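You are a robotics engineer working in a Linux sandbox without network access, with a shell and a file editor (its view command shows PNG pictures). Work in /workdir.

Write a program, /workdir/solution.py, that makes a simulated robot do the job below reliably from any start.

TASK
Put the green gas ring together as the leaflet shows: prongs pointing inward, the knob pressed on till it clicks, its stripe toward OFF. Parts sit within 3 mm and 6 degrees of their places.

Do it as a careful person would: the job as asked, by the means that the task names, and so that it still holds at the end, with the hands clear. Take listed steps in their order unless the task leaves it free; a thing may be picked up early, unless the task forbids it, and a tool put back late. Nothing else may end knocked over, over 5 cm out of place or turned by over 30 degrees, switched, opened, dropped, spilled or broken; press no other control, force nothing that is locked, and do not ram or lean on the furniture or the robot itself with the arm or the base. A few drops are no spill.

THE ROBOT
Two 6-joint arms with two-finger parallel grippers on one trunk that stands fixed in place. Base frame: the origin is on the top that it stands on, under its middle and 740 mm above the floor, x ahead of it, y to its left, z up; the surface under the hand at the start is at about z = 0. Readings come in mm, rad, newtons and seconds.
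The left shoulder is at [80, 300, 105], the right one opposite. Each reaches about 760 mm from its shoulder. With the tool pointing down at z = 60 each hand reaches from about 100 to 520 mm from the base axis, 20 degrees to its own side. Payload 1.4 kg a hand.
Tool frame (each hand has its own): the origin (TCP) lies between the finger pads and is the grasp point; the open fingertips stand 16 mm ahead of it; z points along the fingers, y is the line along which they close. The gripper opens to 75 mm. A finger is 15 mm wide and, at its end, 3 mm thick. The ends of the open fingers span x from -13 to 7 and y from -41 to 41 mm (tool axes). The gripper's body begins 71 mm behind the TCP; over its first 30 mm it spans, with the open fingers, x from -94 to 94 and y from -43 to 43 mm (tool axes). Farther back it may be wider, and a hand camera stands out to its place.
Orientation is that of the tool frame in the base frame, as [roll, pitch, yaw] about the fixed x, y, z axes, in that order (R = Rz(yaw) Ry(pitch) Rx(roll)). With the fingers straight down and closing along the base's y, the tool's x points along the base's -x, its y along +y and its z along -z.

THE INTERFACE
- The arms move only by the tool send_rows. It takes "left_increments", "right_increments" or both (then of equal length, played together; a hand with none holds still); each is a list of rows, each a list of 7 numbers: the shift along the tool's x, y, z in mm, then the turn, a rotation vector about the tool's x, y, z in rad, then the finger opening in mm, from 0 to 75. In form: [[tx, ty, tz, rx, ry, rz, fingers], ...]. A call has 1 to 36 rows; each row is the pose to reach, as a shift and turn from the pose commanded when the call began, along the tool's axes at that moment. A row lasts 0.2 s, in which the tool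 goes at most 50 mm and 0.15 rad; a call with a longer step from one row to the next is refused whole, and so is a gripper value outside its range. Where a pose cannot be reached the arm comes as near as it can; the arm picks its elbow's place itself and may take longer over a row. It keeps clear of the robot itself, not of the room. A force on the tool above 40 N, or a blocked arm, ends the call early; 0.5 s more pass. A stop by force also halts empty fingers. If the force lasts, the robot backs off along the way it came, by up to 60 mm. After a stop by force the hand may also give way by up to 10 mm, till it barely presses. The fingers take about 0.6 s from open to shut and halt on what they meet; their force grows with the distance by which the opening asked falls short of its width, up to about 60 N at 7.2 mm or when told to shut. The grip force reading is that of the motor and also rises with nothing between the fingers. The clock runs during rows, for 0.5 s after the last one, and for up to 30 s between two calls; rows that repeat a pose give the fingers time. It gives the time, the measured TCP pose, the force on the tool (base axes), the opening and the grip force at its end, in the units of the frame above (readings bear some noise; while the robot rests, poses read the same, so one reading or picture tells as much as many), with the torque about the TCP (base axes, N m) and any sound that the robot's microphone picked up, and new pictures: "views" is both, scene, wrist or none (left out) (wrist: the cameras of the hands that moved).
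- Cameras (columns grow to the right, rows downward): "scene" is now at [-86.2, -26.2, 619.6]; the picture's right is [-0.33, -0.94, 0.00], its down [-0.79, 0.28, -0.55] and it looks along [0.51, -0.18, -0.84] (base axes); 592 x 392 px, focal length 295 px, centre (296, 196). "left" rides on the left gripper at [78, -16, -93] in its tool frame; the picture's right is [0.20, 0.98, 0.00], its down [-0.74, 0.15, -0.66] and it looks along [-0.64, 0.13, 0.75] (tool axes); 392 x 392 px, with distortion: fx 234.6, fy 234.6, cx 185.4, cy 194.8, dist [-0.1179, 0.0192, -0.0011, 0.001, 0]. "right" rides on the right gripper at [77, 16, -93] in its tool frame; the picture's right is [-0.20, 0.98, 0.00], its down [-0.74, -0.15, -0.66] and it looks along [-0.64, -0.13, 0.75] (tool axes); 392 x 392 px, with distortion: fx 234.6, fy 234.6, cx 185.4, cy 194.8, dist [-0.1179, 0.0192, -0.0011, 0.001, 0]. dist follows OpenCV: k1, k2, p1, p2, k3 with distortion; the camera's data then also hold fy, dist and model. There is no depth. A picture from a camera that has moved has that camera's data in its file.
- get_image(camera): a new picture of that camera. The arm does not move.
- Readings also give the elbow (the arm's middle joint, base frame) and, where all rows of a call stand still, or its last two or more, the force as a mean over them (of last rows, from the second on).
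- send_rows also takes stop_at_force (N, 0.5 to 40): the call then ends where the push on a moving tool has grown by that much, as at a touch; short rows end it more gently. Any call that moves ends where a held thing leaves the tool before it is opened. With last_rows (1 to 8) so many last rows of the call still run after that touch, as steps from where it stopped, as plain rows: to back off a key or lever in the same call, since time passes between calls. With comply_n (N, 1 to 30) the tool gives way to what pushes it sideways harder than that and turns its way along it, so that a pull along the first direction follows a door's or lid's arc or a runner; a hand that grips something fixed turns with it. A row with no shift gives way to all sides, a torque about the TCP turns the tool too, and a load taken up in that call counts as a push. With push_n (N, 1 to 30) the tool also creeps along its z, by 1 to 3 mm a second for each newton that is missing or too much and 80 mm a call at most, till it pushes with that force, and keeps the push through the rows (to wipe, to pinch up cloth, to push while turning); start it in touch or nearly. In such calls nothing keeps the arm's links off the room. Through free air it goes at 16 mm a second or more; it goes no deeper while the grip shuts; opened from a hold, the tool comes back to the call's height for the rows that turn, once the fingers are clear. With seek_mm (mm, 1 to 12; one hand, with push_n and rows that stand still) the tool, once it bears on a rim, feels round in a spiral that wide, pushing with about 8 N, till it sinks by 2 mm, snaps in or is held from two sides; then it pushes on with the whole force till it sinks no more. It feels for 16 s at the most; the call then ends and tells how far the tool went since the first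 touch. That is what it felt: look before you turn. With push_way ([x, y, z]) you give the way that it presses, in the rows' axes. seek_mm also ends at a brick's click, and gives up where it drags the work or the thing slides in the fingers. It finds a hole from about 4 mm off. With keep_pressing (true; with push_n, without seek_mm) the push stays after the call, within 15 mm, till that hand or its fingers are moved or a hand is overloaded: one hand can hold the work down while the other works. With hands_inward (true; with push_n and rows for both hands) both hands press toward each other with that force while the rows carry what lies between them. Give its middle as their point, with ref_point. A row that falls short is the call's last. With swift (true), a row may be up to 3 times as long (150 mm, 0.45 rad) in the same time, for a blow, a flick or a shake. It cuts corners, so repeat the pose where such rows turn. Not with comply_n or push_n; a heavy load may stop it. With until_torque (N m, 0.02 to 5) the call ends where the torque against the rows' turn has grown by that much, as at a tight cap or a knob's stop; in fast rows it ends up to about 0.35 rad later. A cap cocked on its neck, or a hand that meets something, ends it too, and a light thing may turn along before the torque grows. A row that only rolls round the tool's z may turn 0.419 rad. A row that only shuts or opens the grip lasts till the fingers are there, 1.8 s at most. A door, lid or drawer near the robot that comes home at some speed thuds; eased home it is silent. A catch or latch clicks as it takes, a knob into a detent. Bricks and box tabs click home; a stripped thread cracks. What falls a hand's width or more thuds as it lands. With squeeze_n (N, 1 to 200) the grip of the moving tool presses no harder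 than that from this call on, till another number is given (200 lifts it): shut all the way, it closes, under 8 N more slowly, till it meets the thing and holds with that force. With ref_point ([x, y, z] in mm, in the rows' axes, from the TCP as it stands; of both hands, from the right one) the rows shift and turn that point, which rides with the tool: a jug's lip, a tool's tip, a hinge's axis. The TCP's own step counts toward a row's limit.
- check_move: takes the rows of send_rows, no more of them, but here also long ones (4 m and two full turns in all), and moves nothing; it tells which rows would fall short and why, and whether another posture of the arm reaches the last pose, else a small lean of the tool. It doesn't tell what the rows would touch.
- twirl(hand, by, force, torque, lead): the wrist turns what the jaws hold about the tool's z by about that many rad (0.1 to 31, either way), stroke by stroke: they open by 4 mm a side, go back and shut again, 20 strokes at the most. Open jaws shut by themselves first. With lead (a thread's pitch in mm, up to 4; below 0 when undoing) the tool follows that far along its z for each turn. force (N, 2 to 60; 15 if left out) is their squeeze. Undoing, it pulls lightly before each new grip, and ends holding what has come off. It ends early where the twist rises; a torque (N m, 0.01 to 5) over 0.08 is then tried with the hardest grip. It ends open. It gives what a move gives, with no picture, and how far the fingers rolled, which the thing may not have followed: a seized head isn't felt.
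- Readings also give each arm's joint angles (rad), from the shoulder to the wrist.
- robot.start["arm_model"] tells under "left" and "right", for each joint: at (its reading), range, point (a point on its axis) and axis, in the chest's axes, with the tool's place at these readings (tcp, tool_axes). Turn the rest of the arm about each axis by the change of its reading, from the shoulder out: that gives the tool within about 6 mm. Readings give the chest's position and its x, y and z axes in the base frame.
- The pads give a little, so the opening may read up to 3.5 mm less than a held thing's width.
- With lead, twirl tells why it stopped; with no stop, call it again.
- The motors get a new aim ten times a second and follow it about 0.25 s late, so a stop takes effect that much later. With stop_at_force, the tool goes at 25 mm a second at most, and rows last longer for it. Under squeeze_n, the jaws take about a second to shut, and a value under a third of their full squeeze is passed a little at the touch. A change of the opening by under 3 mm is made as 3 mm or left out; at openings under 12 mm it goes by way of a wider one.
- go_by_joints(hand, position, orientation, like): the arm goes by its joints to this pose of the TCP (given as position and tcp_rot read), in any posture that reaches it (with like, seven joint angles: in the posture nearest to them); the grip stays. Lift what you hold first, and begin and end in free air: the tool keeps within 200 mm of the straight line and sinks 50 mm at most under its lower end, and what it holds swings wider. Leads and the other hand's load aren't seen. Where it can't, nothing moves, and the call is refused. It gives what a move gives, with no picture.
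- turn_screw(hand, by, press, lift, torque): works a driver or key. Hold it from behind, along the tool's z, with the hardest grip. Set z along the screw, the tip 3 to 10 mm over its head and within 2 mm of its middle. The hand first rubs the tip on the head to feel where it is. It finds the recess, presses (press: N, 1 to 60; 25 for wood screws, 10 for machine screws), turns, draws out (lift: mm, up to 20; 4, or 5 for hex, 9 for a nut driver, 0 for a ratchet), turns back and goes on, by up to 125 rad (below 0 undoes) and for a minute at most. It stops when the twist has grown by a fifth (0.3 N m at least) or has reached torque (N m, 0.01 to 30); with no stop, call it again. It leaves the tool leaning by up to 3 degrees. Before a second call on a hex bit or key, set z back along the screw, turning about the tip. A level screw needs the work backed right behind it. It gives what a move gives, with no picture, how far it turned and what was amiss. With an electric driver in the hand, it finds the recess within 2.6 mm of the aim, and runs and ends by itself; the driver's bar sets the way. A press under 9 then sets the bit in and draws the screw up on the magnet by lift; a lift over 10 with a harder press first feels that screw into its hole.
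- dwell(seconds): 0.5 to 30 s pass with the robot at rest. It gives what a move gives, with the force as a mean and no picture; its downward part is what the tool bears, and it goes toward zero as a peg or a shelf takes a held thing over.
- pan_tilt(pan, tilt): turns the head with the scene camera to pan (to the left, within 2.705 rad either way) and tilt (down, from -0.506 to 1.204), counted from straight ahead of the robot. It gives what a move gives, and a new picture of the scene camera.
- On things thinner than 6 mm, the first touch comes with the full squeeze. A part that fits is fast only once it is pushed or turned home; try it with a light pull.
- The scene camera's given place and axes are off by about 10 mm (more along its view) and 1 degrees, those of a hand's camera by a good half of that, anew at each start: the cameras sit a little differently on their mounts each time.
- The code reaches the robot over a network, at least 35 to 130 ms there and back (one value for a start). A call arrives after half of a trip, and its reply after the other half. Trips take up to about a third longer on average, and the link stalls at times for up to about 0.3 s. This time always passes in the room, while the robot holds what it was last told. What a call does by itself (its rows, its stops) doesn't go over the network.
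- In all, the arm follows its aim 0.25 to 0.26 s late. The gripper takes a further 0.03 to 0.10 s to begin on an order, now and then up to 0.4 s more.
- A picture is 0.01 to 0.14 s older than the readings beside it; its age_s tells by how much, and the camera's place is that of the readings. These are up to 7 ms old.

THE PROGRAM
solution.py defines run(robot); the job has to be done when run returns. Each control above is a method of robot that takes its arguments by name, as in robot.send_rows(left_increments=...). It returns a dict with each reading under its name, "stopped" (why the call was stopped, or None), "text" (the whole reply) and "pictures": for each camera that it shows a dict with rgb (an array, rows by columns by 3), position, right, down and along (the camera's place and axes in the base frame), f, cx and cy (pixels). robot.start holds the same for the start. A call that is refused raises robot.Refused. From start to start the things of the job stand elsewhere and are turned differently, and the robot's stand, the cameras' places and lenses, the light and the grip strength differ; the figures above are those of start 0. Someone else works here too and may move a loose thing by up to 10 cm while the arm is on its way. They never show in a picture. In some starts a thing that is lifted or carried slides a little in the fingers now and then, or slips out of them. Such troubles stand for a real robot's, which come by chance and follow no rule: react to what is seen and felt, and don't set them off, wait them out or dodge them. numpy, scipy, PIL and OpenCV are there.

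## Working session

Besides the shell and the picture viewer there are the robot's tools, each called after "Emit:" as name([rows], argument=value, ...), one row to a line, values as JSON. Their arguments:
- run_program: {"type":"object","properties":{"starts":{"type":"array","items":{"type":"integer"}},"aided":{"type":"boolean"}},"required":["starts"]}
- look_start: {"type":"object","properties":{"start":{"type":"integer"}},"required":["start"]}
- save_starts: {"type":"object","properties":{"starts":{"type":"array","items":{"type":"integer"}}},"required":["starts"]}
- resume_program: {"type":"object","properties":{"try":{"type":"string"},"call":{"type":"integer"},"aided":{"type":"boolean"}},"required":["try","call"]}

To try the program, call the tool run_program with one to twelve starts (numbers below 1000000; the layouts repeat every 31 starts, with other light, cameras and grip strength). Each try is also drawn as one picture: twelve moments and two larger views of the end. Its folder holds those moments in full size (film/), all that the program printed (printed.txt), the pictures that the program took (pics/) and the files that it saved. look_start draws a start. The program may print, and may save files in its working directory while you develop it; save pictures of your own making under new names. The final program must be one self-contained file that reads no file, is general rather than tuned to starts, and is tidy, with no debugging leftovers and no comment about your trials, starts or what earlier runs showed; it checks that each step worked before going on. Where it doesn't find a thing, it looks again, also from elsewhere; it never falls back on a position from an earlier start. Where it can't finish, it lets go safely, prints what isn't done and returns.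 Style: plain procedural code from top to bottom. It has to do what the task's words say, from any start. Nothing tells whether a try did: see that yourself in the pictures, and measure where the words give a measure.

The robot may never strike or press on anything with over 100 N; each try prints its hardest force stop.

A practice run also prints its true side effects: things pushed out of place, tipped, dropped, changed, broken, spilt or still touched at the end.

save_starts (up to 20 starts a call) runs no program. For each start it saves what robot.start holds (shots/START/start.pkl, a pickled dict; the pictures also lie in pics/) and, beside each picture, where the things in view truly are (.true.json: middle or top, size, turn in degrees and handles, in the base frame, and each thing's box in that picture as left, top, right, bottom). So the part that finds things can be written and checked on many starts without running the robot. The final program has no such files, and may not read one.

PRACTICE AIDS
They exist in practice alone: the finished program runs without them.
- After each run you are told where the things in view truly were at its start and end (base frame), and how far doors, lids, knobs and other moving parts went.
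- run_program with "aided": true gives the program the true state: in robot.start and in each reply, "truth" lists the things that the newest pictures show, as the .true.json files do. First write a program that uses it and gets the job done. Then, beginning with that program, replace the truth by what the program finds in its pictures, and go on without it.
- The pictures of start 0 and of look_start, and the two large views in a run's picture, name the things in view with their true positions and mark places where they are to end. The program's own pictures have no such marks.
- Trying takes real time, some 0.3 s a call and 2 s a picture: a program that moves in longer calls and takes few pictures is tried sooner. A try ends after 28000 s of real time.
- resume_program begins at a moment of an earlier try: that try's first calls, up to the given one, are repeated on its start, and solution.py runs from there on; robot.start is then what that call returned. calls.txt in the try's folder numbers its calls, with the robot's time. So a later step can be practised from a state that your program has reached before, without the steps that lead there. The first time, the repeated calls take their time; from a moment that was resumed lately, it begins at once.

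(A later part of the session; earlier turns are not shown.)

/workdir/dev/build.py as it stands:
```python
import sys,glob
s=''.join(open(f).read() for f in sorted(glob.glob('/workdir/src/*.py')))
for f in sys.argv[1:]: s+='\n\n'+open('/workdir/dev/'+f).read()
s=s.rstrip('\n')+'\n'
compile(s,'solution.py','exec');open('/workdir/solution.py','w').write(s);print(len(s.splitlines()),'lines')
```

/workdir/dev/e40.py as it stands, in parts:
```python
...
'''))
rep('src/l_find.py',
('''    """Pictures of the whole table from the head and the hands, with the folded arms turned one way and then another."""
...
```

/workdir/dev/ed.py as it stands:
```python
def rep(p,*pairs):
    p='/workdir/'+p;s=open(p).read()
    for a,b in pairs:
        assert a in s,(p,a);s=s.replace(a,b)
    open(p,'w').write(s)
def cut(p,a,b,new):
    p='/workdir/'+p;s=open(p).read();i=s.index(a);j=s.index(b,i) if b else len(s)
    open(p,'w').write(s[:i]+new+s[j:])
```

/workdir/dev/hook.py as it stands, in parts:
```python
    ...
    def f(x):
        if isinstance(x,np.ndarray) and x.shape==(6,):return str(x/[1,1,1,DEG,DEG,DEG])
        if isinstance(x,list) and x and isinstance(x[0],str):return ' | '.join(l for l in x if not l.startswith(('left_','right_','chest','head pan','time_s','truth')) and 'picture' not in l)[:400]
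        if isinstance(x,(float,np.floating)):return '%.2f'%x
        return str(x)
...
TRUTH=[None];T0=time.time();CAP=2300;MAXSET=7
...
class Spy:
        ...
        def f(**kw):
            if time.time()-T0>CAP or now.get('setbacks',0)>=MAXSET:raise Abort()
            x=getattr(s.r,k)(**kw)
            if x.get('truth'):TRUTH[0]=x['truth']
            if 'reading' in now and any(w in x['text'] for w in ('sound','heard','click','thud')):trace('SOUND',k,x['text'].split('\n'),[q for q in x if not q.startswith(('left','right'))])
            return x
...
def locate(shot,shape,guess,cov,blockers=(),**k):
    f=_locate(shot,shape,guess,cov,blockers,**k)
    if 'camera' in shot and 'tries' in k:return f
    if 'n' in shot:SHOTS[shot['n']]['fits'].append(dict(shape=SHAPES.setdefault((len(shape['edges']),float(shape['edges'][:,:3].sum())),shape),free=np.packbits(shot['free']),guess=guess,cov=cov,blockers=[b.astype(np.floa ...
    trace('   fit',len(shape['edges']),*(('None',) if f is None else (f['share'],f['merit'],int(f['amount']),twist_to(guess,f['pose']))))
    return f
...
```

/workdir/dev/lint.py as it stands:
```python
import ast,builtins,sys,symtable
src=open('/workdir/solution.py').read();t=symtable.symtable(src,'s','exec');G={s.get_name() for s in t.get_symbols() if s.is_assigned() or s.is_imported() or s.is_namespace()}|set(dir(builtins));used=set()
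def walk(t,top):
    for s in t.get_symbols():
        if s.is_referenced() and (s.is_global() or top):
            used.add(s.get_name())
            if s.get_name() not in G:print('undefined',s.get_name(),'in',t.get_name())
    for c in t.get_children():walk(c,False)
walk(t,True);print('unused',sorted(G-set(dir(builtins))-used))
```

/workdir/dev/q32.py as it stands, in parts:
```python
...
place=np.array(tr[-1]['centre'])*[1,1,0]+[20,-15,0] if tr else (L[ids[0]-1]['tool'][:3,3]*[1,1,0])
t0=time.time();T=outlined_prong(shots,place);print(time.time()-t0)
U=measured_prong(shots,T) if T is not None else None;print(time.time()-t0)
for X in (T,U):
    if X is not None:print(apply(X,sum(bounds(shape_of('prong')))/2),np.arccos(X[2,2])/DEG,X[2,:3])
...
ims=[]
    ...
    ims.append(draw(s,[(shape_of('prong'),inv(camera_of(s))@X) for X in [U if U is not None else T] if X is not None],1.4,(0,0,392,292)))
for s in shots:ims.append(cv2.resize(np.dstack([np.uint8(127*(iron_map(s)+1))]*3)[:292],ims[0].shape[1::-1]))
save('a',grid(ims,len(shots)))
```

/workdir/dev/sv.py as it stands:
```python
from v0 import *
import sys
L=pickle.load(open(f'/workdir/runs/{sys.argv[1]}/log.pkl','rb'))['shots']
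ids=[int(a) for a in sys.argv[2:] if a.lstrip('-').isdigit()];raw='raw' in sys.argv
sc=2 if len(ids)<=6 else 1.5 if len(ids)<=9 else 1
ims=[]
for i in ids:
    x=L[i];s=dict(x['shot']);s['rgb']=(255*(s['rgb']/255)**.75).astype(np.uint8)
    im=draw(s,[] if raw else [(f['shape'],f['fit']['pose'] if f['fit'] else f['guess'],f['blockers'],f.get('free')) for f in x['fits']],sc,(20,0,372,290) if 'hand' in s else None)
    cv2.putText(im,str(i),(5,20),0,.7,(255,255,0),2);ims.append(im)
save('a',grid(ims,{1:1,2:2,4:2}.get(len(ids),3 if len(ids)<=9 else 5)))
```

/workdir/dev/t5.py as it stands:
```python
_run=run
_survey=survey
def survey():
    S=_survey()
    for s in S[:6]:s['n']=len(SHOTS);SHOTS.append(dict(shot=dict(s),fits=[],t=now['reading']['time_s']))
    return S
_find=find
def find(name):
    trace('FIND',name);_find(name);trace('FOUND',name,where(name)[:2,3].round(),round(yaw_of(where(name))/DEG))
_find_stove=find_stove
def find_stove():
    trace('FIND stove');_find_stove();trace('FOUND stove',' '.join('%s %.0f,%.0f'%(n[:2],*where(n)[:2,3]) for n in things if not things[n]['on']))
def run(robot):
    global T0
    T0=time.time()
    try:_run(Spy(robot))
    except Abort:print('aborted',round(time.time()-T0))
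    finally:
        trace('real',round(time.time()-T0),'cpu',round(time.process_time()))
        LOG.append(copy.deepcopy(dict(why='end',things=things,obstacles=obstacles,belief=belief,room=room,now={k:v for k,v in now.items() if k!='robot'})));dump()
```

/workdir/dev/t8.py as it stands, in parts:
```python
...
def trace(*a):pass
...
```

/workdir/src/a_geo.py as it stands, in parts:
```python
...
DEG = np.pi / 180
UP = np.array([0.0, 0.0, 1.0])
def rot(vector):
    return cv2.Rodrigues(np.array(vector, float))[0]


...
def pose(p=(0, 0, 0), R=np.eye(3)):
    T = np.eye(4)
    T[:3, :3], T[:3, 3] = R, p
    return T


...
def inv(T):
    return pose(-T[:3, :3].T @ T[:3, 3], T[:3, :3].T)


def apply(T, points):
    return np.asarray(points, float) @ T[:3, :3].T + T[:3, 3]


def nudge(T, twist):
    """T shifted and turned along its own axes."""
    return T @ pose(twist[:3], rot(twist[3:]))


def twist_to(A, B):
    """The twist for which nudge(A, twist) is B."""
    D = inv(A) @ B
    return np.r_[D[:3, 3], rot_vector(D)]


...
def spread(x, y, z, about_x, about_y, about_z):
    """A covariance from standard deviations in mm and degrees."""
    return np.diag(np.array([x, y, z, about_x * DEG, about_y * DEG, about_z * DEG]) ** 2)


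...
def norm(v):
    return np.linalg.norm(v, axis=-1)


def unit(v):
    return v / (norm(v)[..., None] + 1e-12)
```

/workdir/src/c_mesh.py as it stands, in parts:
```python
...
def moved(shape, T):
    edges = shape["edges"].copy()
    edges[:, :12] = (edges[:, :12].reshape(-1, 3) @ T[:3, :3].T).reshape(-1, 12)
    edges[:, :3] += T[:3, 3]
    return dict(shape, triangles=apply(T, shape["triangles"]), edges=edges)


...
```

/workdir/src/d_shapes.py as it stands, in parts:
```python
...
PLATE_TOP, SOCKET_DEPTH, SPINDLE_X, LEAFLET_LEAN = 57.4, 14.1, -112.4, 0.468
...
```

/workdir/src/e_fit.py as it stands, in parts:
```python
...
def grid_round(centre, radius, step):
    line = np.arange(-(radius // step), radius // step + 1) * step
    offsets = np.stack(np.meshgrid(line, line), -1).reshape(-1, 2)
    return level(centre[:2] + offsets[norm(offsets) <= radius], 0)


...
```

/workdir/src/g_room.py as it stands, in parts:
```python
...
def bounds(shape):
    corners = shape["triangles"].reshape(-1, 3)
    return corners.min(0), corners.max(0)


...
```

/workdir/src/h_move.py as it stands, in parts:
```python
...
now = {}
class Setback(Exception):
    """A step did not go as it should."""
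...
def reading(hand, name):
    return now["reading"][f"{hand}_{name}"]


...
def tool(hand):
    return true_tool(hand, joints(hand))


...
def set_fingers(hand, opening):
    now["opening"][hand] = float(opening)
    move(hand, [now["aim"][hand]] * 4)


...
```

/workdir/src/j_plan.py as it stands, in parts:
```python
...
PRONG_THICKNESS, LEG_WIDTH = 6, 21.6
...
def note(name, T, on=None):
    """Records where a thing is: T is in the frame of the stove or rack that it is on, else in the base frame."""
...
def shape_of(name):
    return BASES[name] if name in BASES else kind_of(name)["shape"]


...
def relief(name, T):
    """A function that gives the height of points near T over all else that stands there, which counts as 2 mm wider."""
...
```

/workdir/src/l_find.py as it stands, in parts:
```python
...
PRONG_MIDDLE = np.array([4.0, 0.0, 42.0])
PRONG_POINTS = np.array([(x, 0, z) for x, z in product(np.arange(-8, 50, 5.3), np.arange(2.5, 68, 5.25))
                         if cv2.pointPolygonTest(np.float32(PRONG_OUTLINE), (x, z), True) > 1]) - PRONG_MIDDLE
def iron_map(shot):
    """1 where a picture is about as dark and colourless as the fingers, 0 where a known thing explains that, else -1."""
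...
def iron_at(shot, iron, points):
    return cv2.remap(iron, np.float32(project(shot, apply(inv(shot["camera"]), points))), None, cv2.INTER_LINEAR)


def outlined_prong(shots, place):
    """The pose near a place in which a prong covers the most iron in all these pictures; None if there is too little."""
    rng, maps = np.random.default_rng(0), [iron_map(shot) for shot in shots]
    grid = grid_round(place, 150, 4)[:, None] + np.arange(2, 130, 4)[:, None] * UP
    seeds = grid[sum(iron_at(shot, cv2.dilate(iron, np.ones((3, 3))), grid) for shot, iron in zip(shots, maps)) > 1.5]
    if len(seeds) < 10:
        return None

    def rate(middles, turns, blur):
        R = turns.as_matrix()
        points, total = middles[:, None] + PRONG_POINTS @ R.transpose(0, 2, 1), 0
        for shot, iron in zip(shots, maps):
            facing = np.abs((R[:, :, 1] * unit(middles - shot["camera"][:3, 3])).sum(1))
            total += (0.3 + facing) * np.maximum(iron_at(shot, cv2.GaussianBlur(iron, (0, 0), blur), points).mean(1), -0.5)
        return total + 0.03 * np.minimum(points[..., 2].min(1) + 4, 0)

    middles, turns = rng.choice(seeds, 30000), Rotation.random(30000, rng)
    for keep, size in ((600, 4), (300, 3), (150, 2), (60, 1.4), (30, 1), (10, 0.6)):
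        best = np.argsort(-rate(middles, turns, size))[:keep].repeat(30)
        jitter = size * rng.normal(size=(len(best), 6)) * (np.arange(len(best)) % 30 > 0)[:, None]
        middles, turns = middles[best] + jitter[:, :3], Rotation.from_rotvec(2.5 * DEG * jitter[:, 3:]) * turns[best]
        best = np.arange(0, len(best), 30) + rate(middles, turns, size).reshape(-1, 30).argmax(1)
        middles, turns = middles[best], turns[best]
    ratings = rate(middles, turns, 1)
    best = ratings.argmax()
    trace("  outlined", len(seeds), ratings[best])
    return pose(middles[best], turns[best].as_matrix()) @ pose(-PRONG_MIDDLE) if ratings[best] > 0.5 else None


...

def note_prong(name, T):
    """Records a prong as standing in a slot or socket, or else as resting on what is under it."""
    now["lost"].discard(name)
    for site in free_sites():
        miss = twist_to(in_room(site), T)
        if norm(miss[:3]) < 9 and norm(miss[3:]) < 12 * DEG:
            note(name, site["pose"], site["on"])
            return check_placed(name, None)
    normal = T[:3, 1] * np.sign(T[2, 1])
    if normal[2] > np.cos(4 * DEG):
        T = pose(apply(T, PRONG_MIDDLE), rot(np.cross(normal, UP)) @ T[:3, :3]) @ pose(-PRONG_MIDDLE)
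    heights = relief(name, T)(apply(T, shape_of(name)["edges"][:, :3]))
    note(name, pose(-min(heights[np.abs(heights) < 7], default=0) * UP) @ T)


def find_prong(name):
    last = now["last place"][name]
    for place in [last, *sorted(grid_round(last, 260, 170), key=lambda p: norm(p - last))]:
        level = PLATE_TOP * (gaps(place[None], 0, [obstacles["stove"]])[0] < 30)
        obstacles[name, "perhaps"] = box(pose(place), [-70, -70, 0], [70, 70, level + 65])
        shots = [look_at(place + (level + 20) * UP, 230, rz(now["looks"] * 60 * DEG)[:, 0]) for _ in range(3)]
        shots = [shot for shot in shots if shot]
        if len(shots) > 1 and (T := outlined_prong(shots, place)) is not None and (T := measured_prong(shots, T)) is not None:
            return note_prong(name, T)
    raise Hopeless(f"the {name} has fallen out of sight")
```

```bash
cd /workdir/dev; export OMP_NUM_THREADS=1 OPENBLAS_NUM_THREADS=1; cat > e42.py <<'E'
from ed import *
cut('src/l_find.py','def outlined_prong','def note_prong','''def outlined_prongs(shots, place):
    """Unlike poses near a place in which a prong covers much iron in all these pictures and sinks into nothing."""
    rng, maps, height_over = np.random.default_rng(0), [iron_map(shot) for shot in shots], relief("", pose(place))
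    grid = (grid_round(place, 150, 4)[:, None] + np.arange(2, 130, 4)[:, None] * UP).reshape(-1, 32, 3)
    seeds = grid[sum(iron_at(shot, cv2.dilate(iron, np.ones((3, 3))), grid) for shot, iron in zip(shots, maps)) > 1.5]
    seeds = seeds[height_over(seeds) > -10]
    if len(seeds) < 10:
        return []

    def rate(middles, turns, blur):
        R = turns.as_matrix()
        points, total = middles[:, None] + PRONG_POINTS @ R.transpose(0, 2, 1), 0
        for shot, iron in zip(shots, maps):
            facing = np.abs((R[:, :, 1] * unit(middles - shot["camera"][:3, 3])).sum(1))
            total += (0.3 + facing) * np.maximum(iron_at(shot, cv2.GaussianBlur(iron, (0, 0), blur), points).mean(1), -0.5)
        return total + 0.15 * np.clip(height_over(points.reshape(-1, 3)), -10, 0).reshape(len(R), -1).mean(1)

    middles, turns = rng.choice(seeds, 30000), Rotation.random(30000, rng)
    for keep, size in ((600, 4), (300, 3), (150, 2), (80, 1.4), (60, 1), (40, 0.6)):
        best = np.argsort(-rate(middles, turns, size))[:keep].repeat(30)
        jitter = size * rng.normal(size=(len(best), 6)) * (np.arange(len(best)) % 30 > 0)[:, None]
        middles, turns = middles[best] + jitter[:, :3], Rotation.from_rotvec(2.5 * DEG * jitter[:, 3:]) * turns[best]
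        best = np.arange(0, len(best), 30) + rate(middles, turns, size).reshape(-1, 30).argmax(1)
        middles, turns = middles[best], turns[best]
    ratings, chosen = rate(middles, turns, 1), []
    for i in np.argsort(-ratings)[:(ratings > 0.5).sum()]:
        if all(norm(middles[i] - middles[j]) + 40 * (turns[i] * turns[j].inv()).magnitude() > 8 for j in chosen):
            chosen.append(i)
    trace("  outlined", len(seeds), ratings[chosen[:5]])
    return [pose(middles[i], turns[i].as_matrix()) @ pose(-PRONG_MIDDLE) for i in chosen[:5]]


def measured_prong(shots, T):
    """How well the edges in these pictures agree with a prong near T, and the pose that they give together."""
    shape, noise = moved(shape_of("prong"), pose(-PRONG_MIDDLE)), spread(1.3, 1.3, 1.3, 1, 1, 1)
    T = T @ pose(PRONG_MIDDLE)
    for size in (4, 3, 2, 1.3):
        fits = [locate(shot, shape, inv(shot["camera"]) @ T, spread(*[size] * 6), tries=3) for shot in shots]
        information, pull = np.linalg.inv(spread(*[3 * size] * 6)), np.zeros(6)
        for shot, fit in zip(shots, fits):
            if fit and fit["share"] > 0.3:
                weight = fit["information"] @ np.linalg.inv(np.eye(6) + noise @ fit["information"])
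                information, pull = information + weight, pull + weight @ twist_to(T, shot["camera"] @ fit["pose"])
        T = nudge(T, np.linalg.solve(information, pull))
    merits = sorted(fit["merit"] if fit else 0 for fit in fits)
    trace("  measured", np.array(merits), T[:3, 3], T[2, :3])
    return (merits[-1] + merits[-2]) / 2 + 0.2 * merits[0], T @ pose(-PRONG_MIDDLE)


''')
rep('src/l_find.py',('''        if len(shots) > 1 and (T := outlined_prong(shots, place)) is not None and (T := measured_prong(shots, T)) is not None:
            return note_prong(name, T)
''','''        found = [measured_prong(shots, T) for T in outlined_prongs(shots, place)] if len(shots) > 1 else []
        merit, T = max(found, key=lambda f: f[0], default=(0, None))
        if merit > 0.45:
            return note_prong(name, T)
'''),('grid = (grid_round(place, 150, 4)[:, None] + np.arange(2, 130, 4)[:, None] * UP).reshape(-1, 32, 3)','grid = grid_round(place, 150, 4)[:, None] + np.arange(2, 130, 4)[:, None] * UP'))
rep('dev/q32.py',('''t0=time.time();T=outlined_prong(shots,place);print(time.time()-t0)
U=measured_prong(shots,T) if T is not None else None;print(time.time()-t0)
''','''maps=[iron_map(s) for s in shots]
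t0=time.time();Ts=outlined_prongs(shots,place);print(time.time()-t0)
F=[measured_prong(shots,T) for T in Ts];print(time.time()-t0)
T=Ts[0] if Ts else None;U=max(F,key=lambda f:f[0])[1] if F else None
'''),('for s in shots:ims.append(cv2.resize(np.dstack([np.uint8(127*(iron_map(s)+1))]*3)','for m in maps:ims.append(cv2.resize(np.dstack([np.uint8(127*(m+1))]*3)'))
E
python3 e42.py; for a in "026_start34 0 162 163 165" "026_start34 0 160 163 165" "026_start34 0 162 164 165"  "027_start6 1 80 81" "026_start34 0 162 163 164"; do python3 q32.py $a | tail -11; done
```

```text
  outlined 1946 [2.68 2.64 2.6  2.56 2.53]
2.7834835052490234
  measured [0.68 0.71 0.75] [305.94 128.61  71.72] [-0.35  0.91  0.23]
  measured [0.68 0.7  0.75] [305.94 128.6   71.67] [-0.35  0.91  0.23]
  measured [0.68 0.7  0.75] [305.94 128.59  71.66] [-0.35  0.91  0.23]
  measured [0.68 0.71 0.75] [305.93 128.66  71.78] [-0.36  0.91  0.23]
  measured [0.67 0.69 0.75] [305.93 128.41  71.31] [-0.33  0.92  0.22]
7.166929483413696
[293.91 140.05  60.39] 79.47937549692914 [-0.33  0.92  0.18]
[292.91 138.57  64.23] 76.86923758659616 [-0.36  0.91  0.23]
[0.   0.   0.03]
  outlined 1684 [2.97 2.9  2.88 2.87 2.83]
2.358635187149048
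  measured [0.67 0.69 0.7 ] [304.81 127.67  72.17] [-0.34  0.91  0.22]
  measured [0.67 0.69 0.7 ] [304.82 127.68  72.15] [-0.34  0.91  0.22]
  measured [0.67 0.69 0.7 ] [304.8  127.67  72.16] [-0.34  0.91  0.22]
  measured [0.67 0.69 0.72] [304.81 127.63  72.06] [-0.34  0.92  0.22]
  measured [0.37 0.43 0.46] [307.85 121.04  75.56] [ 0.24 -0.95  0.22]
6.896915435791016
[292.14 136.65  64.02] 82.30114763362982 [-0.28  0.95  0.13]
[291.68 137.69  64.9 ] 77.4818243543009 [-0.34  0.92  0.22]
[ 0.    0.   -0.08]
  outlined 4130 [2.6  2.58 2.57 2.5  2.47]
3.0249650478363037
  measured [0.66 0.67 0.75] [305.78 127.76  70.81] [-0.33  0.92  0.22]
  measured [0.64 0.68 0.75] [305.92 128.96  72.21] [-0.35  0.91  0.23]
  measured [0.31 0.33 0.42] [308.88 129.08  64.09] [-0.09  0.99 -0.07]
  measured [0.64 0.69 0.75] [305.93 129.09  72.35] [-0.35  0.91  0.23]
  measured [0.29 0.31 0.35] [308.37 126.94  58.7 ] [ 0.08  0.98 -0.15]
7.396952867507935
[293.34 139.96  64.12] 92.25142440477052 [-0.2   0.98 -0.04]
[292.92 139.04  64.82] 76.47279883765717 [-0.35  0.91  0.23]
[ 0.   0.  -0.3]
  outlined 444 [1.19 1.19 1.16 1.14 1.14]
1.9392833709716797
  measured [0.6  0.77] [ 260.25 -391.84   36.92] [-0.95 -0.01  0.31]
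  measured [0.6  0.76] [ 260.24 -391.84   36.91] [-0.95 -0.02  0.31]
  measured [0.6  0.76] [ 260.24 -391.84   36.92] [-0.95 -0.02  0.31]
  measured [0.6  0.76] [ 260.25 -391.84   36.9 ] [-0.95 -0.02  0.31]
  measured [0.6  0.76] [ 260.26 -391.82   36.92] [-0.95 -0.01  0.31]
4.785682201385498
[ 259.66 -387.14   20.65] 72.9414583918679 [-0.92  0.26  0.29]
[ 257.73 -391.92   19.07] 71.6508957595203 [-0.95 -0.01  0.31]
[0.   0.   6.79]
  outlined 2307 [2.73 2.68 2.65 2.63 2.62]
2.41776704788208
  measured [0.63 0.7  0.75] [305.81 128.69  71.51] [-0.35  0.91  0.23]
  measured [0.64 0.7  0.75] [305.85 128.47  71.23] [-0.34  0.91  0.22]
  measured [0.64 0.7  0.75] [305.85 128.51  71.28] [-0.34  0.91  0.23]
  measured [0.63 0.71 0.75] [305.78 128.79  71.66] [-0.36  0.91  0.23]
  measured [0.63 0.71 0.75] [305.79 128.78  71.65] [-0.36  0.91  0.23]
6.230295658111572
[294.02 140.47  59.13] 76.9308858840325 [-0.36  0.9   0.23]
[292.78 138.69  64.06] 76.75725382890182 [-0.36  0.91  0.23]
[0.   0.   0.23]
```

View /workdir/v/a.png

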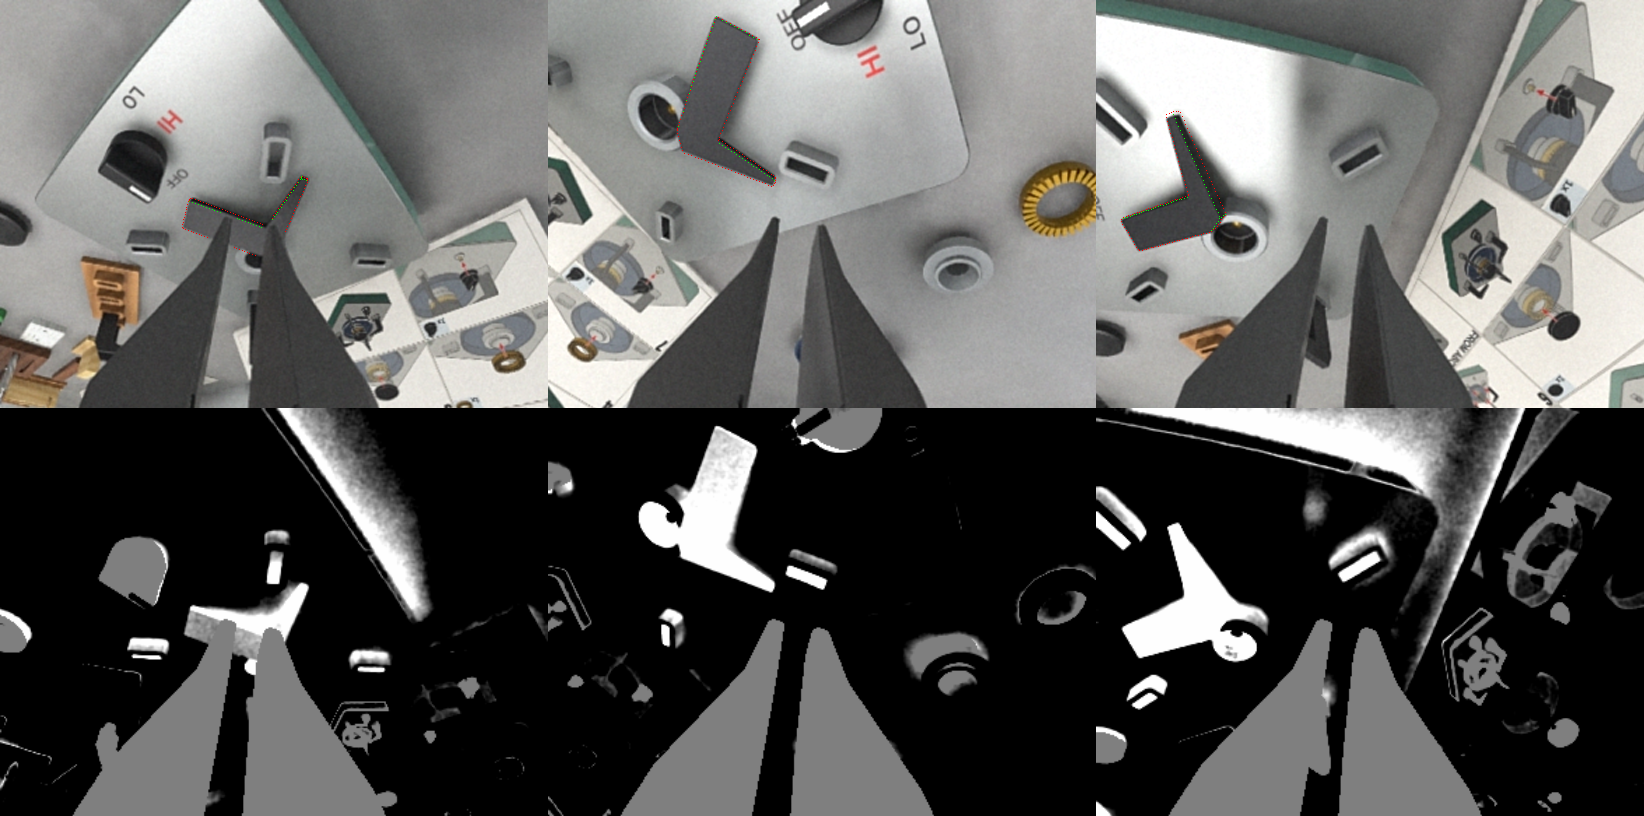

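```bash
cd /workdir/dev; export OMP_NUM_THREADS=1 OPENBLAS_NUM_THREADS=1; cat > e43.py <<'E'
from ed import *
cut('src/l_find.py','    normal = T[:3, 1] * np.sign(T[2, 1])','def find_prong','''    normal, middle = T[:3, 1] * np.sign(T[2, 1]), apply(T, PRONG_MIDDLE)
    for height in np.add((0, PLATE_TOP), PRONG_THICKNESS / 2):
        if normal[2] > np.cos(5 * DEG) and abs(middle[2] - height) < 5:
            T = pose([*middle[:2], height], rot(np.cross(normal, UP)) @ T[:3, :3]) @ pose(-PRONG_MIDDLE)
    note(name, T)


''')
rep('src/l_find.py',('or else as resting on what is under it','or else as lying at T'))
E
python3 e43.py; python3 sv.py 028_start97 120 121 122 123 124 125 126 127 154 155 156 157 183 184 185 186 raw
```

```text
(no output)
```

View /workdir/v/a.png

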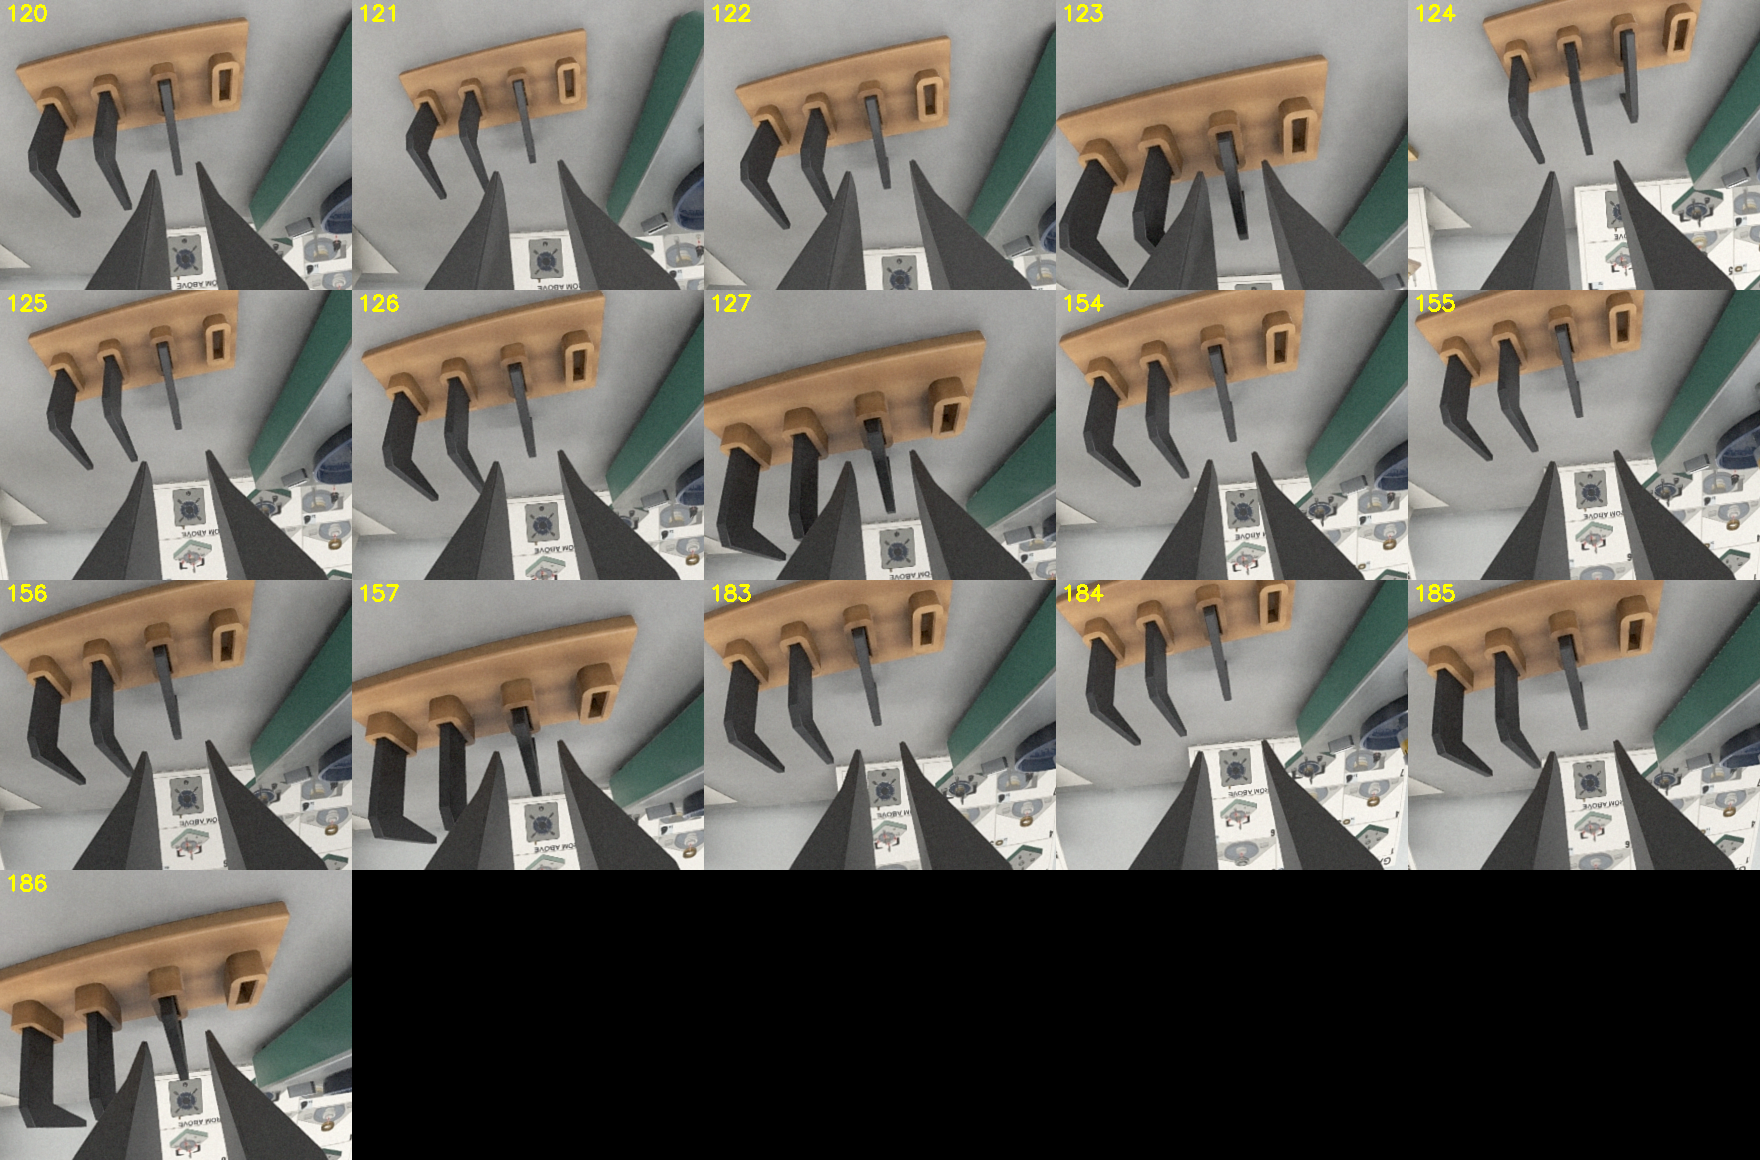

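```bash
cd /workdir/dev; export OMP_NUM_THREADS=1 OPENBLAS_NUM_THREADS=1; cat > t8.py <<'E'
CAP=3000;MAXSET=10
DROP=dict(rng=None,on=False,plan=None,count={})
def plan_drops(rng):return {'prong':[int(rng.integers(0,5))],'knob':[0]}
_carry=carry
def carry(hand,site):
    if DROP['rng'] is None:
        DROP['rng']=np.random.default_rng(int(abs(sum(now['robot'].start['left_position'])*10+now['robot'].start['pictures']['scene']['position'][0]*100)));DROP['plan']=plan_drops(DROP['rng'])
    k=now['held'][hand]['name'].split()[0];c=DROP['count'].get(k,0);DROP['count'][k]=c+1
    DROP['on']=c in DROP['plan'].get(k,())
    try:return _carry(hand,site)
    finally:DROP['on']=False
_move=move
def move(hand,aims):
    if DROP['on'] and hand in now['held']:
        DROP['on']=False;f=DROP['rng'].uniform(0,1)**1.3;name=now['held'][hand]['name']
        _move(hand,aims[:max(1,int(f*len(aims)))])
        set_fingers(hand,min(75,reading(hand,'gripper_width')+8));set_fingers(hand,0)
        trace('INJECT',name,f,tool(hand)[:3,3].round())
        raise Setback('injected drop')
    _move(hand,aims)
_note_prong=note_prong
def note_prong(name,T):
    c=apply(T,sum(bounds(shape_of(name)))/2)
    ts=[t for t in TRUTH[0] or [] if 'prong' in t['name']]
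    trace('PRONG at',c.round(1),round(np.arccos(T[2,2])/DEG),T[2,:3],*[(t['centre'],t.get('tilt')) for t in sorted(ts,key=lambda t:norm(c-t['centre']))[:1]])
    _note_prong(name,T)
E
python3 build.py hook.py t5.py t8.py; python3 lint.py; cat sum.py
```

```text
2355 lines
unused []
import sys,re,glob
for d in sorted(glob.glob(f'/workdir/runs/{sys.argv[1]}*')):
    out='';last=''
    for l in open(d+'/trace.txt'):
        w=l.split()
        if len(w)<3:continue
        vec=lambda:[float(x) for x in re.findall(r'\[(.*?)\]',l)[-1].split()]
        if w[2]=='LEG':
            k=3+(w[3]=='prong');out+=' |%s%s%s%s%s'%(w[3][:2],w[k+1][0].upper(),w[k+3],'e' if w[k+4] in('62','33.60') else 'd' if w[k+4]=='7' else '',{'stove':'','rack':'~r','None':'~t'}[w[k+5]])
        elif w[2]=='after':
            v=vec();out+=' %.0f'%v[2]+(w[1] if v[2]>3.5 or abs(v[0])+abs(v[1])>3 else '')
        elif w[2]=='FELT':out+=' felt%s(%.0f/%.0f)'%(w[1],float(w[3]),float(w[4]))
        elif w[2]=='SLID':
            v=vec()
            if max(map(abs,v))>4:out+=' S%s(%.0fmm,%.0fd)'%(w[1],sum(x*x for x in v[:3])**.5,sum(x*x for x in v[3:])**.5)
        elif w[2]=='SOUND':out+=' '+re.search(r'heard: (\w+)',l)[1]+w[1]
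        elif w[2]=='FIND' and '|' in out:out+=' F'+w[3][:2]+w[1]
        elif w[2] in('SETBACK','STOP') and 'it sank' not in l and 'went since' not in l:
            t=' '.join(w[3:])[:70];out+=' <%s %s>'%(w[1],t) if t!=last else '*';last=t
    print(d.split('/')[-1],w[0]+'s',out)
```

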